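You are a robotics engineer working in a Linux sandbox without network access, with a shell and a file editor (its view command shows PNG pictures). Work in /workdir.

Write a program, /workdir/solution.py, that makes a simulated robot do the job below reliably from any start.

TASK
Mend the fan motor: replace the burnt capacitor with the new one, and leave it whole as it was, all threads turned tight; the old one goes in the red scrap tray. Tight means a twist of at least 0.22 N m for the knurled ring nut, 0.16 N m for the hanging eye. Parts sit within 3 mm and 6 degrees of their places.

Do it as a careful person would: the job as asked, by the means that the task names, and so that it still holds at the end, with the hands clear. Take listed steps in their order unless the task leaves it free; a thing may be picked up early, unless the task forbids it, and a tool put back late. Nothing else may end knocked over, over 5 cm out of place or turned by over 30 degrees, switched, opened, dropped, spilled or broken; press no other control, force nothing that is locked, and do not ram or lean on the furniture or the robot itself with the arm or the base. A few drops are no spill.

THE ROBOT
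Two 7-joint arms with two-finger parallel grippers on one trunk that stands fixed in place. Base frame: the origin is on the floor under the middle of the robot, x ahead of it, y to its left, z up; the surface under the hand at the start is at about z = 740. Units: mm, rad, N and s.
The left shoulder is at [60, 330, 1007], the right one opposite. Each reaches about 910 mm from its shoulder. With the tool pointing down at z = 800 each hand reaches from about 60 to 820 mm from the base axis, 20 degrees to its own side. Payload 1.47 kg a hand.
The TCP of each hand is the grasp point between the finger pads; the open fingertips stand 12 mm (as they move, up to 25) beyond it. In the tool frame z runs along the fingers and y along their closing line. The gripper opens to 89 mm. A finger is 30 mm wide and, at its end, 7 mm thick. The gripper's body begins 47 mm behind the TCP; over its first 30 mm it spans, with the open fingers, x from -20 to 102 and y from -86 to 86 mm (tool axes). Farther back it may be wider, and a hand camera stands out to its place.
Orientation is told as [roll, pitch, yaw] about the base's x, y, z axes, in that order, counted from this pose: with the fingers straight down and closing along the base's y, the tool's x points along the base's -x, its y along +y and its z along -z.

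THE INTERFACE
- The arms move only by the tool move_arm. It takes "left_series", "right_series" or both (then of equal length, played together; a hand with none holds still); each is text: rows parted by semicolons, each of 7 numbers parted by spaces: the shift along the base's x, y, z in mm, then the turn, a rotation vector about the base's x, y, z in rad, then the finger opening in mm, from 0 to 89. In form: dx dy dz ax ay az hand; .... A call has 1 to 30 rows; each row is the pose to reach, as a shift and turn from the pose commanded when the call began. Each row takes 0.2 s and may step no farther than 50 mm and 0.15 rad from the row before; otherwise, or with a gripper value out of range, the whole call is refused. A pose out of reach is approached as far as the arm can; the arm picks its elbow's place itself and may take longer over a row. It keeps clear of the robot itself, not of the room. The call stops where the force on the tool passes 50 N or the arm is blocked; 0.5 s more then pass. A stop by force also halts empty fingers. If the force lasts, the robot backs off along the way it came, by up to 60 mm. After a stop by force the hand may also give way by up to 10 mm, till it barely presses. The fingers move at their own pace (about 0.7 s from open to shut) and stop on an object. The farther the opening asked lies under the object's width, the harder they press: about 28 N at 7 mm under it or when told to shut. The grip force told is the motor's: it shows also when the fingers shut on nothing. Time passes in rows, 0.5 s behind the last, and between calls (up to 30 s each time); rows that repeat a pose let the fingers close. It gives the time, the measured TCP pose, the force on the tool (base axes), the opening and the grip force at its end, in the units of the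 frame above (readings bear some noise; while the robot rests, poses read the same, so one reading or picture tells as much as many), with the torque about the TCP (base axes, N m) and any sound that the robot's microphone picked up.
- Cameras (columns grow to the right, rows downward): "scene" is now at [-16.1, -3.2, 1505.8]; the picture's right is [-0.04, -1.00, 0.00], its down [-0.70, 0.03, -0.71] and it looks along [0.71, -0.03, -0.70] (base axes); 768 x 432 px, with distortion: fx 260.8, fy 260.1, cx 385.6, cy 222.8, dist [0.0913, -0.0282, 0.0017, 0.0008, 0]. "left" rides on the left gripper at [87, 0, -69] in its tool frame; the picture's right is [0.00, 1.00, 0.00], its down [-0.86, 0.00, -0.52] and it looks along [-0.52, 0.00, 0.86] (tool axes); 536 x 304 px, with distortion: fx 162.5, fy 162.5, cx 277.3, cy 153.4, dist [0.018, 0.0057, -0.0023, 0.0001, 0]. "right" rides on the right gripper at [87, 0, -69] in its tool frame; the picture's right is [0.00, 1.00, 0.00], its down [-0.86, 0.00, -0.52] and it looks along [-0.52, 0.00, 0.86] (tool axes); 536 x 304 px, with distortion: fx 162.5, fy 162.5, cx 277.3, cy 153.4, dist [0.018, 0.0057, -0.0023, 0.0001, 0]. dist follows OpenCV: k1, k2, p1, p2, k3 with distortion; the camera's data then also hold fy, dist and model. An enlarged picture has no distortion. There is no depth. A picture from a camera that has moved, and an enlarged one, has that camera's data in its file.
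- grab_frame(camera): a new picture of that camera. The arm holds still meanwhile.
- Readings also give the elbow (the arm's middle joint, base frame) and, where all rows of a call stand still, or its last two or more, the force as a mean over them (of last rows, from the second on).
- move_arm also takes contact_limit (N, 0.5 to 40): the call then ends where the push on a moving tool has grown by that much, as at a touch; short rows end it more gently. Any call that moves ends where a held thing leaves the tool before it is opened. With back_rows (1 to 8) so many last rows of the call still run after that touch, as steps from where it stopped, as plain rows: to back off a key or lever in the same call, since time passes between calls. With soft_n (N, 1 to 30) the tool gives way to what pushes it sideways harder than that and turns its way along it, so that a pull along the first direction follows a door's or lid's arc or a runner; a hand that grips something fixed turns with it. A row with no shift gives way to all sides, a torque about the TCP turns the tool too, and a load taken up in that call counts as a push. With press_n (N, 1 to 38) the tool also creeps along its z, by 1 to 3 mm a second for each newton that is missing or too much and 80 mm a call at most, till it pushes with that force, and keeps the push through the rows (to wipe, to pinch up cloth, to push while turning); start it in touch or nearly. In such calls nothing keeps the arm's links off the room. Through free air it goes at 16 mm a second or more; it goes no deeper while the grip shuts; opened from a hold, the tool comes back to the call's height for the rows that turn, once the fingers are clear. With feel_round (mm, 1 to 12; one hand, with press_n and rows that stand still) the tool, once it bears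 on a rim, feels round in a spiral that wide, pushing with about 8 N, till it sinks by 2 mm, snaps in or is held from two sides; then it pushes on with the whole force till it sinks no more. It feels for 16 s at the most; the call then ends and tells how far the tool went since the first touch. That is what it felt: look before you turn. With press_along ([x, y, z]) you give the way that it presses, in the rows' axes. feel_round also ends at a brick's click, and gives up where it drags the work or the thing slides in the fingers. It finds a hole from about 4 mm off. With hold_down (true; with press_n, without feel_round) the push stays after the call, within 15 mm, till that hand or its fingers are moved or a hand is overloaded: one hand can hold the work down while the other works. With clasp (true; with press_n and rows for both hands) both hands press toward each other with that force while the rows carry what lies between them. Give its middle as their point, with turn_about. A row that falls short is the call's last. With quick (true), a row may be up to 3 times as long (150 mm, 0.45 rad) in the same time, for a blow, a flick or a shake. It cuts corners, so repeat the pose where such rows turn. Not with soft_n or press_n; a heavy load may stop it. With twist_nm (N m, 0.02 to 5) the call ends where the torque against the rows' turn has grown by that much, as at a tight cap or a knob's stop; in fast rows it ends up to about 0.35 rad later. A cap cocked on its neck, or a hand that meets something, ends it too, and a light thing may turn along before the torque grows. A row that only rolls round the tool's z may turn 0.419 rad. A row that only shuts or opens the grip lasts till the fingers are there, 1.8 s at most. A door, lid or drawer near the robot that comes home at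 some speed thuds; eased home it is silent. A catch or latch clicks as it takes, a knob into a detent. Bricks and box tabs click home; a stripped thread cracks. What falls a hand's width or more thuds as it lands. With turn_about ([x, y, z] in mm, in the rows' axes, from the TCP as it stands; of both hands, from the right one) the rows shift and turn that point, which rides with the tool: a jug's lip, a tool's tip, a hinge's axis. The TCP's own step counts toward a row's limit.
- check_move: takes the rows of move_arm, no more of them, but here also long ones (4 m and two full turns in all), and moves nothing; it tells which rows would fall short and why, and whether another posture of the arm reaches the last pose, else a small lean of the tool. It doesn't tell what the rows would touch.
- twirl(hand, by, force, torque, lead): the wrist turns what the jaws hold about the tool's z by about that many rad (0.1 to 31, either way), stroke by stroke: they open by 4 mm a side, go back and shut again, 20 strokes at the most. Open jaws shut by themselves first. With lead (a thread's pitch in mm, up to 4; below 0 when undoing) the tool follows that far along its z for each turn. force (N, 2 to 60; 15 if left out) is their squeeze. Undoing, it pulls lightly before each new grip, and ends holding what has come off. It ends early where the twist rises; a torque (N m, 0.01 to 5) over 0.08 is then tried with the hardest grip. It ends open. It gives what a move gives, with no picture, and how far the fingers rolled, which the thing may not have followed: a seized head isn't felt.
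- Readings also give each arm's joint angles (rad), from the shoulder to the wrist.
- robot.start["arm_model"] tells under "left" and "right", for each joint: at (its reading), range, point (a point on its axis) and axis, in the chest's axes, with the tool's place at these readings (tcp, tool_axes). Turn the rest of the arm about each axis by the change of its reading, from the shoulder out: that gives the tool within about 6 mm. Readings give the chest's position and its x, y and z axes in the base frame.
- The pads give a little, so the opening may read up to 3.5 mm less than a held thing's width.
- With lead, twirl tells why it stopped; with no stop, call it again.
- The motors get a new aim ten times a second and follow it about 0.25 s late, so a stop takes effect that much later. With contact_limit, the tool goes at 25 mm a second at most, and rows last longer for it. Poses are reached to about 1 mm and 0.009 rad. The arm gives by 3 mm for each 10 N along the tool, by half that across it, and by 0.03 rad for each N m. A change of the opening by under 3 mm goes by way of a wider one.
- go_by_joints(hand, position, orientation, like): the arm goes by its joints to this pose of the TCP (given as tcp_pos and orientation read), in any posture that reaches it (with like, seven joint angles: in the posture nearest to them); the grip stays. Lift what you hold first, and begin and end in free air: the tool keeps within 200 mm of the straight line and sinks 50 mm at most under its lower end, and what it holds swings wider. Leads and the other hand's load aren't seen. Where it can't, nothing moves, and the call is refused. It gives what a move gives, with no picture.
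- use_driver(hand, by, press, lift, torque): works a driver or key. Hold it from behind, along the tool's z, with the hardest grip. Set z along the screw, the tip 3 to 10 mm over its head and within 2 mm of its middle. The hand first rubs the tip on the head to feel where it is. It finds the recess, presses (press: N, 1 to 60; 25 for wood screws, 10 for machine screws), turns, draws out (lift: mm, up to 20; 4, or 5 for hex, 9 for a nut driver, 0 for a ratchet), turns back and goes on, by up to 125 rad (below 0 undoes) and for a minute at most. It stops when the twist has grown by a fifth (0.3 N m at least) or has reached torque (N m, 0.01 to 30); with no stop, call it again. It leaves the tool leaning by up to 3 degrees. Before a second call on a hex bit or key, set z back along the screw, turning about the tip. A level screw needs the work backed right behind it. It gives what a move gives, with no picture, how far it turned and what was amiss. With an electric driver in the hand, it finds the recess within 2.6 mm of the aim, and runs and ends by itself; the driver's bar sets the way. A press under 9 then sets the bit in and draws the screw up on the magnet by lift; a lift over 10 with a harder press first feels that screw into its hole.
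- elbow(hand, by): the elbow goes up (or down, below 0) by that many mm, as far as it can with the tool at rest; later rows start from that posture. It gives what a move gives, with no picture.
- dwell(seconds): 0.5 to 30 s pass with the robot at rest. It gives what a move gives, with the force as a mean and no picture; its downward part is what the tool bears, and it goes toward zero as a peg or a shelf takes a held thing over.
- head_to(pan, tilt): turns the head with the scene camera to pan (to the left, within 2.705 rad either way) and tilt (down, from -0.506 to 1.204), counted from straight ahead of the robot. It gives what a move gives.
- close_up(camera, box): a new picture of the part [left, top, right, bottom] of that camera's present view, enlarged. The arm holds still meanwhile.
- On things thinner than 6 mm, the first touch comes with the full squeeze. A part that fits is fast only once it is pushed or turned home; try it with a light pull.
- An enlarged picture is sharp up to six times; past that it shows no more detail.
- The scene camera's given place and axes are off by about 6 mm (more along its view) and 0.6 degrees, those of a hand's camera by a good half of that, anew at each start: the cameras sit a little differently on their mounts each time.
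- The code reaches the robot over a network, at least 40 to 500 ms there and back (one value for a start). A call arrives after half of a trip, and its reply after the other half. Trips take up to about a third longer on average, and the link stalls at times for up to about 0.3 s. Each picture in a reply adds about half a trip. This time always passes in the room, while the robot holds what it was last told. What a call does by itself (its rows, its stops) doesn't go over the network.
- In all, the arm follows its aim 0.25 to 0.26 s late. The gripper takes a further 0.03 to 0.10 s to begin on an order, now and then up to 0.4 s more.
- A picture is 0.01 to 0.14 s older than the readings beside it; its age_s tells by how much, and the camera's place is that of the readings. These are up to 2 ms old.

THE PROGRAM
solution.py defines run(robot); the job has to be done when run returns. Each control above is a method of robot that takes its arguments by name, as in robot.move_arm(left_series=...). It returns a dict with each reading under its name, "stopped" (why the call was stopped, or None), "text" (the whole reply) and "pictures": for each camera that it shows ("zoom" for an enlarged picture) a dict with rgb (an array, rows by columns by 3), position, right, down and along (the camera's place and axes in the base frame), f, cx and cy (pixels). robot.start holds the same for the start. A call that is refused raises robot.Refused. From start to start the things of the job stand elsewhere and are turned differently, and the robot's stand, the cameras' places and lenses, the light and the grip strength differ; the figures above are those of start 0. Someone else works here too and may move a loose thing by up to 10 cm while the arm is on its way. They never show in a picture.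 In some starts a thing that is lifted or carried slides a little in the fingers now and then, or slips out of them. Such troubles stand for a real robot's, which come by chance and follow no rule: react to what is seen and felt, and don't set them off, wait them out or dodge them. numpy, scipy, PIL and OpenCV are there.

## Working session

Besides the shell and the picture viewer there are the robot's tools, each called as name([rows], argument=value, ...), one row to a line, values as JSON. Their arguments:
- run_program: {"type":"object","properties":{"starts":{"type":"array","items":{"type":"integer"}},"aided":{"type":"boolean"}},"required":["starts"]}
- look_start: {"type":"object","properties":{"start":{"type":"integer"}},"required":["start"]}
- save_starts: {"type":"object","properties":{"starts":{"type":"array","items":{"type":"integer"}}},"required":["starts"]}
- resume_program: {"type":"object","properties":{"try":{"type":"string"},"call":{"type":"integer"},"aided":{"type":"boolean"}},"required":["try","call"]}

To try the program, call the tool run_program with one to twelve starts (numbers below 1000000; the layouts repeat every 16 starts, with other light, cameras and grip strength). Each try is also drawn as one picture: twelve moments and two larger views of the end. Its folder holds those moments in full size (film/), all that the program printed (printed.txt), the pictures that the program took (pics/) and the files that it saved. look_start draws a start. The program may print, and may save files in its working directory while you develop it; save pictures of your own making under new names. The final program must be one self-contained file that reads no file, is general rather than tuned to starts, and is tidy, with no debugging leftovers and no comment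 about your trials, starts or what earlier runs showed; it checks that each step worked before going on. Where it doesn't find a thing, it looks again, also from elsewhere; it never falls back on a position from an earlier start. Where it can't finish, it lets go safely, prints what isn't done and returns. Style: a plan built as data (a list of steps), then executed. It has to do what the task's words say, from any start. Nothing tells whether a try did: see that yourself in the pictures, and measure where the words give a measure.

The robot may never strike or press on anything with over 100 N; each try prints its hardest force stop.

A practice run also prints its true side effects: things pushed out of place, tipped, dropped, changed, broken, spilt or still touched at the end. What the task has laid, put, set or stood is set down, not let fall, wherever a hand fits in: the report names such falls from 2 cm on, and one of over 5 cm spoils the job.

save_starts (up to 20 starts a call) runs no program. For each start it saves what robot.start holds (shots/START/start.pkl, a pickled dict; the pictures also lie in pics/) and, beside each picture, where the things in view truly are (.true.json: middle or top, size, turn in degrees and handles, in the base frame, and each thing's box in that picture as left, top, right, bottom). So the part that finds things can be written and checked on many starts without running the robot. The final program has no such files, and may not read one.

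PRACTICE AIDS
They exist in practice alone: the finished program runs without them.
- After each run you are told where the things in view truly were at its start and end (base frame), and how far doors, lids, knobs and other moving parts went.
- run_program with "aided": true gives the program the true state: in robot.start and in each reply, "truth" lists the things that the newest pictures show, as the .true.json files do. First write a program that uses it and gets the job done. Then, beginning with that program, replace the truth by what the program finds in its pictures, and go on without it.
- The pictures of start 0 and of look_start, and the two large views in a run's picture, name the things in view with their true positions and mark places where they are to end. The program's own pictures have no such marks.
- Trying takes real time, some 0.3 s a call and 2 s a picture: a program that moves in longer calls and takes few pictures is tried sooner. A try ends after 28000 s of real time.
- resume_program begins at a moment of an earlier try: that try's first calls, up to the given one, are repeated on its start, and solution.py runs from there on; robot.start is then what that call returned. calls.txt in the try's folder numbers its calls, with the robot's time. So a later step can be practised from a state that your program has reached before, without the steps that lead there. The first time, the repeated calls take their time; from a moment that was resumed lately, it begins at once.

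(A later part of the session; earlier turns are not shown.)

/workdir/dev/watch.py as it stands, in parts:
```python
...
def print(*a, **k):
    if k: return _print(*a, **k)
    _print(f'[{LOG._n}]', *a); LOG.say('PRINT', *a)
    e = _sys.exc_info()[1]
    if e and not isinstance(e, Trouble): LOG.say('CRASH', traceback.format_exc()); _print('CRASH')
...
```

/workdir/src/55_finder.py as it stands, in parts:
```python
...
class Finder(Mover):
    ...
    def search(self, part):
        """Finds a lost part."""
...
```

```bash
cd /workdir && sed -n 541,616p runs/040_start14/log.txt | sed 's/ j=\[[^]]*\]//; s/, /,/g' | cut -c1-230
```

```text
   # INJECT ring nut at [622.  99. 879.]
456 t=983.1 l [8: 25.1 91.7 116 0.0003 0.001 1.12 60] p=[622.6,99.1,905.4] o=[-0.002,0.0,-2.545] F=[0.6,1.4,-0.6] T=[-0.03,0.0,0.01] op=60.0 j7=1.12  
   # PRINT Trouble: the ring nut slipped out of the fingers.
457 t=985.8 l [9: 10.6 -17.1 -4.17 -0.0019 0.0005 -1.16 89] p=[632.9,82.0,900.1] o=[0.0,-0.002,2.578] F=[1.0,0.3,0.2] T=[-0.02,0.04,0.0] op=88.8 j7=0.05  
458 t=987.2 l [3: 2.85 -4.11 -7.4 -0.0011 -0.0014 -0.28 89] p=[636.0,78.9,893.1] o=[0.0,0.0,2.3] F=[-0.1,0.3,0.9] T=[-0.03,-0.01,0.02] op=88.8 j7=-0.19  
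459 t=988.5 l [2: 1.21 -3.36 -26 0 0 -0.162 89] p=[637.2,75.3,867.7] o=[-0.002,-0.002,2.14] F=[-0.4,0.0,-0.2] T=[0.0,0.01,0.0] op=88.8 j7=-0.33  
460 close_up  {'camera': 'left','box': [231,126,320,176]} 
461 t=990.3 l [2: -5.94 0.175 21.5 0.0324 -0.061 0.2 89] p=[630.7,75.8,888.4] o=[-0.071,0.014,2.335] F=[1.0,0.4,0.7] T=[-0.01,0.0,0.01] op=88.8 j7=-0.11  
462 t=993.2 l [10: -27.9 0.514 -10.7 -0.0162 -0.374 0.941 89] p=[603.1,75.9,878.5] o=[-0.171,0.36,-3.018] F=[0.2,-0.9,0.4] T=[0.0,0.01,0.02] op=88.8 j7=1.13  
463 t=995.0 l [5: -13.4 0.799 -14.7 -0.0777 -0.233 0.395 89] p=[589.5,76.4,863.0] o=[-0.002,0.548,-2.546] F=[0.0,0.4,-1.5] T=[-0.08,0.0,0.02] op=88.8 j7=1.79  
464 close_up  {'camera': 'left','box': [227,124,328,181]} 
   # FIT ring nut 2 views [576.2,49.3,774.2] tilt 0 levels [740.0,753.0,774.0,802.0] score -0.39 o 0.00 f 0.50 BAD ERR [-128.8,138.3,34.2] yaw 1 true tilt 180 at [705.0,-89.0,746.0] cpu 5.9
465 t=1003.5 l [4: 41.9 28.6 70.1 -0.309 0.452 0.0005 89] p=[632.1,103.7,933.0] o=[-0.005,0.002,-2.547] F=[-0.1,-0.3,0.8] T=[0.0,-0.01,0.04] op=88.8 j7=1.11  
466 close_up  {'camera': 'left','box': [0,0,536,304]} 
   # SIGHT ring nut [[705.0,-76.0,746.0],[704.0,-80.0,762.0]] t 180 at [705.0,-89.0,746.0]
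467 t=1009.7 l [20: 70.8 -140 -99.2 -0.304 -0.59 -2.06 89] p=[702.6,-36.0,834.6] o=[0.003,0.546,1.616] F=[-0.3,0.2,-0.9] T=[0.02,0.01,-0.01] op=88.8 j7=-1.01  
468 close_up  {'camera': 'left','box': [207,113,346,192]} 
469 t=1014.3 l [16: -14.4 -40.9 6.23 0.184 0.203 1.59 89] p=[688.4,-76.8,840.2] o=[0.0,0.306,-3.068] F=[-0.3,-1.0,1.0] T=[0.01,0.0,-0.02] op=88.8 j7=0.90  
470 close_up  {'camera': 'left','box': [209,113,345,190]} 
   # FIT ring nut 2 views [704.3,-89.4,740.2] tilt 0 levels [740.0] score 2.10 o 0.91 f 0.83 GOOD ERR [-0.7,-0.4,0.2] yaw 3 true tilt 180 at [705.0,-89.0,746.0] cpu 1.6
   # PRINT Trouble: the fingers cannot get at the ring nut.
471 t=1021.4 l [16: 14.1 26.7 -6.38 -0.181 -0.203 -1.59 89] p=[702.8,-50.4,833.7] o=[-0.005,0.546,1.615] F=[0.0,-0.7,1.2] T=[0.01,-0.03,0.0] op=88.8 j7=-1.01  
472 close_up  {'camera': 'left','box': [208,114,348,193]} 
473 t=1026.2 l [16: -14.9 -40.3 7.13 0.178 0.208 1.59 89] p=[688.0,-90.9,840.8] o=[0.005,0.302,-3.072] F=[-0.7,-0.7,0.5] T=[0.0,-0.01,0.0] op=88.8 j7=0.90  
474 close_up  {'camera': 'left','box': [209,113,344,190]} 
   # FIT ring nut 2 views [704.9,-89.4,740.2] tilt 0 levels [740.0,744.0,770.0] score 2.43 o 1.01 f 0.89 GOOD ERR [-0.1,-0.4,0.2] yaw 5 true tilt 180 at [705.0,-89.0,746.0] cpu 3.1
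475 t=1035.3 l [19: -418 631 309 -0.257 0.22 1.61 89] p=[268.0,542.5,1148.6] o=[-0.001,-0.005,-1.45] F=[0.3,0.2,-0.7] T=[-0.02,0.04,0.04] op=88.8 j7=1.11  
476 t=1036.9 l go_by_joints[1: ]{'hand': 'left','position': [270.0,540.0,1150.0],'orientation': [0.0,0.0,-1.2481944901923454],'like': [-0.7853981633974483,-0.6,0.0,2.0,0.0,1.7,1.1079999999999997]} p=[270.7,539.8,1150.5] o=[0.002,0
477 t=1041.7 r [16: 433 451 -333 0.0017 -0.0032 -0.381 89] p=[703.2,-93.1,818.7] o=[0.002,0.0,2.862] F=[0.3,0.1,-0.4] T=[-0.01,-0.02,0.04] op=88.7 j7=0.83  
478 close_up  {'camera': 'right','box': [207,109,343,187]} 
   # FIT ring nut 1 views [702.4,-89.9,744.2] tilt 0 levels [740.0,744.0,770.0] score 2.78 o 1.02 f 0.93 GOOD ERR [-2.6,-0.9,4.2] yaw -6 true tilt 180 at [705.0,-89.0,746.0] cpu 0.7
   # PICK ring nut right tool [0.0,0.0,29.5] lean 0.00 width 36 tipping 0.00
479 t=1049.5 r [20: -0.613 2.54 -6.61 0.0013 0.003 2.73 72] p=[703.0,-86.5,809.7] o=[-0.003,-0.002,-0.696] F=[0.5,0.2,0.2] T=[0.0,0.0,-0.03] op=71.9 j7=-1.76  
480 t=1051.3 r [5: -0.566 -3.42 0.736 0.0036 0.0008 0.681 72] p=[701.3,-90.4,809.9] o=[-0.002,-0.003,-0.012] F=[0.0,-0.8,0.9] T=[0.03,-0.04,0.03] op=71.9 j7=-2.42  
481 t=1053.0 r [4: 1.13 0.476 -15.5 0.002 0.003 -0.003 72]{'contact_limit': 8} p=[703.3,-88.6,794.4] o=[-0.002,0.005,-0.016] F=[0.4,-0.6,-0.2] T=[0.0,0.0,0.0] op=71.9 j7=-2.41  
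482 t=1055.0 r [5: -0.866 -1.32 -20.7 0.0019 -0.005 0.001 72]{'contact_limit': 8} p=[702.2,-90.4,774.6] o=[0.005,-0.004,-0.014] F=[-0.2,0.8,0.4] T=[-0.03,-0.03,-0.01] op=71.9 j7=-2.40  
483 t=1056.2 r [1: 0.187 0.381 -0.718 -0.004 0.0033 -0.0008 72] p=[702.6,-90.4,773.3] o=[0.0,0.003,-0.017] F=[0.1,0.2,0.0] T=[-0.03,0.0,0.0] op=71.9 j7=-2.40  
484 t=1062.1 r [1: 0 0 0 0 0 0 0] p=[702.6,-89.8,774.3] o=[0.0,0.002,-0.017] F=[-1.2,-1.0,1.9] T=[0.04,-0.03,-0.05] op=37.9 j7=-2.40  
485 t=1063.5 r [3: 0 0 22 0 0 0 0] p=[702.3,-90.2,794.1] o=[0.002,0.002,-0.017] F=[-0.6,-0.8,-2.7] T=[0.07,-0.06,0.03] op=37.9 j7=-2.41  
   # SET ring nut [564.0,-40.0,740.2] yaw -0.54
486 t=1068.2 r [19: -87.2 -32.6 356 0 0 0 0] p=[614.7,-123.9,1151.8] o=[0.002,0.002,-0.017] F=[0.3,-0.8,-1.9] T=[0.12,0.01,-0.02] op=37.9 j7=-2.60  
487 t=1071.8 r go_by_joints[1: ]{'hand': 'right','position': [270.0,-540.0,1150.0],'orientation': [0.0,0.0,-1.9269908169872418],'like': [-0.7853981633974483,-0.6,0.0,2.0,0.0,1.7,-2.0]} p=[270.5,-540.4,1150.8] o=[0.002,-0.002,-1.92
488 t=1076.0 r [16: 294 500 -356 0.0034 0.0035 1.39 0] p=[565.1,-40.3,795.8] o=[0.0,0.002,-0.543] F=[0.5,0.1,-0.9] T=[0.03,-0.03,-0.01] op=37.9 j7=-1.79  
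489 t=1079.0 r [15: -0 -0 -37.5 0 0 0 0]{'contact_limit': 4.0} p=[564.3,-39.5,775.1] o=[-0.002,0.002,-0.545] F=[0.5,0.1,0.2] T=[0.0,-0.04,0.03] op=37.9 j7=-1.78 STOP row 10 (right hand): changed by as much as was a 
490 t=1081.0 r [1: 0 0 0 0 0 0 48] p=[563.0,-39.7,774.1] o=[-0.002,0.002,-0.545] F=[0.3,0.6,0.2] T=[0.02,-0.01,0.03] op=48.4 j7=-1.77  
491 t=1082.4 r [3: 0 0 45 0 0 0 48] p=[562.8,-40.5,818.7] o=[-0.002,0.002,-0.545] F=[-0.6,-0.7,-0.7] T=[0.01,0.01,0.0] op=48.4 j7=-1.81  
492 t=1086.3 r [15: -293 -500 331 -0.0016 -0.0027 -1.58 48] p=[269.4,-538.5,1148.5] o=[0.001,0.009,-2.119] F=[-0.5,-0.2,-0.8] T=[0.0,0.05,0.0] op=48.4 j7=-1.80  
493 t=1087.4 r go_by_joints[1: ]{'hand': 'right','position': [270.0,-540.0,1150.0],'orientation': [0.0,0.0,-2.1289908169872414],'like': [-0.7853981633974483,-0.6,0.0,2.0,0.0,1.7,-1.798]} p=[269.7,-540.2,1150.2] o=[0.002,0.007,-2.1
494 t=1092.2 l [20: 204 -398 -231 0.0033 0.0015 -2.78 89] p=[474.6,141.1,920.1] o=[0.002,-0.002,2.253] F=[0.1,0.1,0.4] T=[0.02,0.0,-0.01] op=88.8 j7=-0.46  
495 t=1095.0 l [9: 91.2 -178 -104 -0.002 -0.0023 -1.25 89] p=[565.2,-36.4,814.6] o=[0.001,0.005,1.005] F=[-0.1,0.7,-0.7] T=[0.04,0.0,-0.02] op=88.8 j7=-1.30  
496 close_up  {'camera': 'left','box': [217,116,343,187]} 
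497 t=1098.8 l [12: -3.91 -1.44 1.19 0.0057 0.0002 1.6 89] p=[561.0,-36.9,817.0] o=[-0.005,-0.003,2.606] F=[1.0,0.0,0.4] T=[0.05,-0.02,0.01] op=88.8 j7=0.17  
498 close_up  {'camera': 'left','box': [219,112,344,184]} 
   # FIT ring nut 2 views [567.7,-39.8,740.2] tilt 0 levels [740.0] score 1.32 o 0.64 f 0.73 GOOD ERR [-0.3,0.2,0.2] yaw 3 true tilt 180 at [568.0,-40.0,746.0] cpu 2.2
   # PICK ring nut left tool [0.0,0.0,25.7] lean 0.00 width 36 tipping 0.00
499 t=1102.9 l [1: 6.73 -2.85 -22.3 -0.0058 -0 -0.003 52] p=[567.3,-40.0,794.0] o=[0.004,0.0,2.602] F=[-0.1,-0.5,-0.3] T=[0.02,0.0,0.02] op=52.1 j7=0.17  
500 t=1104.5 l [6: 0.427 0.246 -28.1 0.0034 -0.0021 0.001 52]{'contact_limit': 8} p=[568.3,-39.9,792.2] o=[0.005,0.003,2.603] F=[0.4,1.1,2.1] T=[-0.04,0.04,0.0] op=52.1 j7=0.17 STOP row 4 changed by as much as was asked; the c 
501 t=1105.6 l [1: -0.573 0.146 2.53 0.0058 0 0 52] p=[566.2,-39.3,792.9] o=[-0.003,-0.002,2.602] F=[0.0,-0.9,0.4] T=[-0.02,-0.02,0.05] op=52.1 j7=0.17  
   # PRINT Trouble: the fingers met something at the ring nut.
502 t=1107.2 l [1: 0 0 39.3 0 0 0 89] p=[566.6,-40.7,833.4] o=[-0.003,-0.002,2.602] F=[0.8,-0.4,0.7] T=[0.03,-0.02,-0.02] op=88.8 j7=0.17  
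503 t=1110.5 l [12: -5.56 -9.31 8.07 -0.0029 0.0027 -1.6 89] p=[561.4,-49.1,841.9] o=[-0.003,-0.002,0.999] F=[0.4,-0.4,0.2] T=[0.03,0.03,-0.04] op=88.8 j7=-1.29  
504 close_up  {'camera': 'left','box': [229,120,331,178]} 
505 t=1114.3 l [12: 16.8 2.97 -0.432 -0.0029 0.0028 1.6 89] p=[578.7,-45.8,840.5] o=[-0.002,0.003,2.609] F=[-0.5,-0.5,0.1] T=[0.02,0.0,0.03] op=88.8 j7=0.17  
506 close_up  {'camera': 'left','box': [228,121,332,181]} 
   # FIT ring nut 2 views [568.2,-39.2,740.2] tilt 0 levels [740.0] score 1.36 o 0.65 f 0.75 GOOD ERR [0.2,-0.2,0.2] yaw 4 true tilt 180 at [568.0,-39.0,746.0] cpu 1.4
507 t=1119.3 l [10: -12.6 4.07 -24.7 -0.0027 0.0029 1.39 89] p=[565.8,-42.4,815.8] o=[0.004,0.0,-2.295] F=[0.2,-0.2,-1.1] T=[-0.03,0.0,0.03] op=88.8 j7=1.44  
508 close_up  {'camera': 'left','box': [220,119,337,185]} 
509 t=1123.1 l [12: -0.128 5.35 -0.0079 0.0044 0.0002 -1.59 89] p=[565.5,-36.7,815.8] o=[0.0,-0.002,2.397] F=[0.0,-0.1,-0.3] T=[0.04,0.02,-0.02] op=88.8 j7=-0.02  
510 close_up  {'camera': 'left','box': [221,120,336,185]} 
   # FIT ring nut 2 views [567.8,-39.1,740.2] tilt 0 levels [740.0] score 1.06 o 0.64 f 0.64 GOOD ERR [-0.2,-0.1,0.2] yaw 3 true tilt 180 at [568.0,-39.0,746.0] cpu 2.1
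   # PICK ring nut left tool [0.0,0.0,25.7] lean 0.00 width 36 tipping 0.00
511 t=1127.0 l [1: 2.33 -2.44 -21.1 -0.0014 -0.0015 0.0001 52] p=[568.6,-38.4,794.8] o=[0.0,-0.003,2.4] F=[-0.5,-0.1,-0.8] T=[0.01,-0.02,0.0] op=52.1 j7=-0.02  
512 t=1129.1 l [6: -0.767 -0.743 -28.9 -0.002 -0.0022 -0.0029 52]{'contact_limit': 8} p=[567.2,-38.6,766.5] o=[0.0,0.0,2.398] F=[0.4,0.6,1.9] T=[-0.03,0.06,-0.01] op=52.1 j7=-0.01  
513 t=1130.2 l [1: 0.506 -0.435 -0.473 0 0 -0.0007 52] p=[567.4,-38.9,766.5] o=[0.0,0.002,2.398] F=[-0.1,1.5,2.5] T=[-0.01,0.14,-0.04] op=52.1 j7=-0.01  
514 t=1136.0 l [1: 0 0 0 0 0 0 0] p=[568.1,-40.6,768.4] o=[0.003,0.007,2.395] F=[-1.4,-0.3,5.1] T=[-0.03,0.08,-0.02] op=38.7 j7=-0.01  
515 t=1137.7 l [1: 0 0 0 0 0 0 52] p=[567.8,-40.5,768.3] o=[0.0,0.007,2.396] F=[-0.7,0.4,0.1] T=[0.01,0.0,-0.03] op=52.0 j7=-0.01  
```

```bash
cd /workdir && cp -r src dev/src_v4 && cat dev/refit.py dev/ed.py && python3 - <<'E'
import re,glob,collections
import numpy as np
d=collections.defaultdict(list)
for f in glob.glob('runs/03[0-9]_start*/log.txt')+glob.glob('runs/040_start*/log.txt'):
    key=None
    for l in open(f):
        m=re.match(r'\s+# PICK (.*) (left|right) tool .* width ([\d.]+)',l)
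        if m: key=(m.group(1),float(m.group(3)))
        elif key and '[1: 0 0 0 0 0 0 0]' in l:
            d[key].append(float(re.search(r'op=([\d.]+)',l).group(1))-key[1]); key=None
        elif 'PRINT' in l: key=None
for k,v in sorted(d.items()):
    v=np.array(v); print(k,len(v),np.round(np.percentile(v,[0,5,50,95,100]),1), sorted(np.round(v[v>0.3],1)))
E
```

```text
# refit.py filter runs...: repeats the logged fits with the present sources
exec(open('/workdir/dev/ds.py').read())
from multiprocessing import Pool
def one(run):
    R=load(run); out=[]
    for i,r in enumerate(R):
        e=r.get('extra') or {}
        if 'part' in e and eval(sys.argv[1]):
            part=PARTS[e['part']]; views=[view_of(q) for q in R[i-e['n']+1:i+1]][::-1]
            M=Matcher(views,part,np.array(e['places'][0])+part.middle); m=M.fit_resting(e['places'],None)
            t=entry(r,part); T=true_pose(r,part)
            err='absent' if not t else f"{np.round(m.pose.carry(part.middle)-(t['centre'] if part is not TRAY else T.carry(part.middle)),1)} yaw {math.degrees(wrap((m.pose.yaw-T.yaw)*2*math.pi/part.period)*part.period/2/math.pi):.0f} truetilt {t.get('tilt')}"
            out.append(f"{run} {r['n']} {part.name[:7]} {r['camera'][0]} s {m.score:.2f} o {m.outline:.2f} f {m.fill:.2f} {'' if M.convinces(m) else 'BAD'} tilt {math.degrees(math.acos(np.clip(m.pose.axes[2,2],-1,1))):.0f} {err}")
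    return out
with Pool(2) as p:
    for o in p.map(one,sys.argv[2:]): print(*o,sep='\n')
def edit(p,*pairs):
    p='/workdir/'+p; s=open(p).read()
    for a,b in pairs:
        assert s.count(a)==1,(p,a,s.count(a))
        s=s.replace(a,b)
    open(p,'w').write(s)
('burnt capacitor', 18.0) 2 [-0.3 -0.3 -0.2 -0.1 -0.1] []
('burnt capacitor', 28.0) 3 [-0.1 -0.1 -0.1  0.2  0.2] []
('burnt capacitor', 38.0) 33 [-38.  -15.4   0.    0.3   0.6] [np.float64(0.6)]
('canopy', 39.5) 54 [-0.4 -0.3  0.7  1.   1.1] [np.float64(0.4), np.float64(0.4), np.float64(0.5), np.float64(0.6), np.float64(0.7), np.float64(0.7), np.float64(0.7), np.float64(0.7), np.float64(0.8), np.float64(0.8), np.float64(0.8), np.float64(0.8), np.float64(0.8), np.float64(0.8), np.float64(0.9), np.float64(0.9), np.float64(0.9), np.float64(0.9), np.float64(0.9), np.float64(0.9), np.float64(0.9), np.float64(0.9), np.float64(0.9), np.float64(0.9), np.float64(0.9), np.float64(1.0), np.float64(1.0), np.float64(1.0), np.float64(1.0), np.float64(1.0), np.float64(1.0), np.float64(1.1)]
('clip', 12.0) 3 [0.1 0.1 0.2 0.4 0.4] [np.float64(0.4)]
('clip', 52.0) 60 [-0.3 -0.2  0.   0.2  0.4] [np.float64(0.4), np.float64(0.4)]
('hanging eye', 8.0) 36 [0.1 0.2 0.4 0.6 0.6] [np.float64(0.3), np.float64(0.3), np.float64(0.3), np.float64(0.3), np.float64(0.3), np.float64(0.3), np.float64(0.3), np.float64(0.3), np.float64(0.3), np.float64(0.3), np.float64(0.3), np.float64(0.3), np.float64(0.4), np.float64(0.4), np.float64(0.4), np.float64(0.4), np.float64(0.4), np.float64(0.4), np.float64(0.4), np.float64(0.5), np.float64(0.5), np.float64(0.5), np.float64(0.5), np.float64(0.5), np.float64(0.5), np.float64(0.5), np.float64(0.5), np.float64(0.6), np.float64(0.6), np.float64(0.6), np.float64(0.6)]
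('hanging eye', 38.0) 13 [-38.  -15.4   0.    0.2   0.3] []
('hanging eye', 51.0) 4 [-33.1 -32.7 -27.8  -3.    0.9] [np.float64(0.9)]
('new capacitor', 18.0) 6 [-0.2 -0.2 -0.1  0.2  0.2] []
('new capacitor', 28.0) 1 [-0.1 -0.1 -0.1 -0.1 -0.1] []
('new capacitor', 38.0) 56 [-0.3 -0.2  0.   0.2  0.2] []
('ring nut', 36.0) 49 [-1.4 -1.4 -0.4  0.2  2.7] [np.float64(1.9), np.float64(2.7)]
```

```bash
cd /workdir && grep -n -A14 "PICK hanging eye .* width 51" runs/03[0-9]_start*/log.txt runs/040_start*/log.txt | grep "PICK\|PRINT\|0 0 0 0 0 0 0\]" | sed 's/ j=\[[^]]*\]//; s/, /,/g' | cut -c1-200; echo; grep -n -B12 "PRINT Trouble: the fingers missed the \(burnt\|hang\)" runs/03[0-9]_start*/log.txt runs/040_start*/log.txt | grep "PICK\|PRINT\|FIT" | cut -c1-230
```

```text
runs/034_start12/log.txt:797:   # PICK hanging eye left tool [0.0,16.3,22.0] lean 0.00 width 51 tipping 0.00
runs/034_start12/log.txt-803-689 t=1565.1 l [1: 0 0 0 0 0 0 0] p=[557.3,115.5,765.2] o=[-0.009,-0.002,0.106] F=[0.1,-0.5,0.0] T=[-0.03,0.0,0.0] op=51.9 j7=-2.45  
runs/034_start5/log.txt:668:   # PICK hanging eye right tool [8.4,19.5,21.4] lean 0.40 width 51 tipping 0.00
runs/034_start5/log.txt-678-578 t=1048.5 r [1: 0 0 0 0 0 0 0] p=[474.7,230.0,773.1] o=[0.012,-0.407,-0.321] F=[0.0,0.9,4.6] T=[0.08,-0.04,-0.1] op=26.1 j7=-1.27  
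runs/034_start5/log.txt-680-   # PRINT Trouble: the fingers missed the hanging eye.
runs/034_start5/log.txt:700:   # PICK hanging eye right tool [8.4,19.5,21.4] lean 0.40 width 51 tipping 0.00
runs/034_start5/log.txt-706-601 t=1106.2 r [1: 0 0 0 0 0 0 0] p=[464.3,251.8,777.2] o=[0.01,-0.398,-0.255] F=[-5.3,-3.2,10.3] T=[0.12,0.04,0.06] op=17.9 j7=-1.35  
runs/034_start5/log.txt-708-   # PRINT Trouble: the fingers missed the hanging eye.
runs/034_start5/log.txt:728:   # PICK hanging eye left tool [7.2,20.4,23.4] lean 0.60 width 51 tipping 0.00
runs/034_start5/log.txt-733-623 t=1162.9 l [1: 0 0 0 0 0 0 0] p=[466.7,261.1,782.0] o=[-0.005,0.602,2.934] F=[-1.5,-1.0,3.8] T=[0.1,0.02,0.04] op=20.4 j7=0.53 STOP row 1 passed its limit at 50 N (the 
runs/034_start5/log.txt-735-   # PRINT Trouble: the fingers missed the hanging eye.

runs/032_start8/log.txt-270-   # FIT burnt capacitor 1 views [410.8, 48.8, 740.2] tilt 0 levels [740.0] score 0.97 o 0.72 f 0.63 GOOD ERR [24.8, -11.2, 0.2] yaw 1 true tilt 0 at [386.0, 60.0, 754.0] cpu 0.9
runs/032_start8/log.txt-271-   # PICK burnt capacitor right tool [0.0, 0.0, 35.0] lean 0.00 width 38 tipping 0.00
runs/032_start8/log.txt:280:   # PRINT Trouble: the fingers missed the burnt capacitor.
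runs/034_start5/log.txt-668-   # PICK hanging eye right tool [8.4, 19.5, 21.4] lean 0.40 width 51 tipping 0.00
runs/034_start5/log.txt:680:   # PRINT Trouble: the fingers missed the hanging eye.
runs/034_start5/log.txt-699-   # FIT hanging eye 1 views [468.4, 222.8, 754.4] tilt 102 levels [740.0, 753.0] score 1.11 o 0.66 f 0.77 GOOD ERR [-2.4, -2.1, 1.1] yaw -0 true tilt 102 at [477.0, 249.0, 748.0] cpu 1.5
runs/034_start5/log.txt-700-   # PICK hanging eye right tool [8.4, 19.5, 21.4] lean 0.40 width 51 tipping 0.00
runs/034_start5/log.txt:708:   # PRINT Trouble: the fingers missed the hanging eye.
runs/034_start5/log.txt-727-   # FIT hanging eye 2 views [474.4, 239.7, 754.1] tilt 96 levels [740.0, 753.0] score 0.91 o 0.60 f 0.72 GOOD ERR [-1.3, -0.5, 1.3] yaw 60 true tilt 94 at [481.0, 265.0, 750.0] cpu 4.2
runs/034_start5/log.txt-728-   # PICK hanging eye left tool [7.2, 20.4, 23.4] lean 0.60 width 51 tipping 0.00
runs/034_start5/log.txt:735:   # PRINT Trouble: the fingers missed the hanging eye.
runs/040_start11/log.txt-326-   # PICK burnt capacitor right tool [-19.2, -0.0, 13.8] lean 0.20 width 38 tipping 0.00
runs/040_start11/log.txt:338:   # PRINT Trouble: the fingers missed the burnt capacitor.
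runs/040_start6/log.txt-569-   # FIT hanging eye 2 views [525.5, 313.1, 767.6] tilt 102 levels [740.0, 753.0] score 0.67 o 0.48 f 0.69 GOOD ERR [-3.4, 0.6, 10.3] yaw -10 true tilt 88 at [537.0, 336.0, 752.0] cpu 5.7
runs/040_start6/log.txt-570-   # PICK hanging eye left tool [0.0, 23.3, 31.8] lean 0.20 width 38 tipping 0.00
runs/040_start6/log.txt:578:   # PRINT Trouble: the fingers missed the hanging eye.
```

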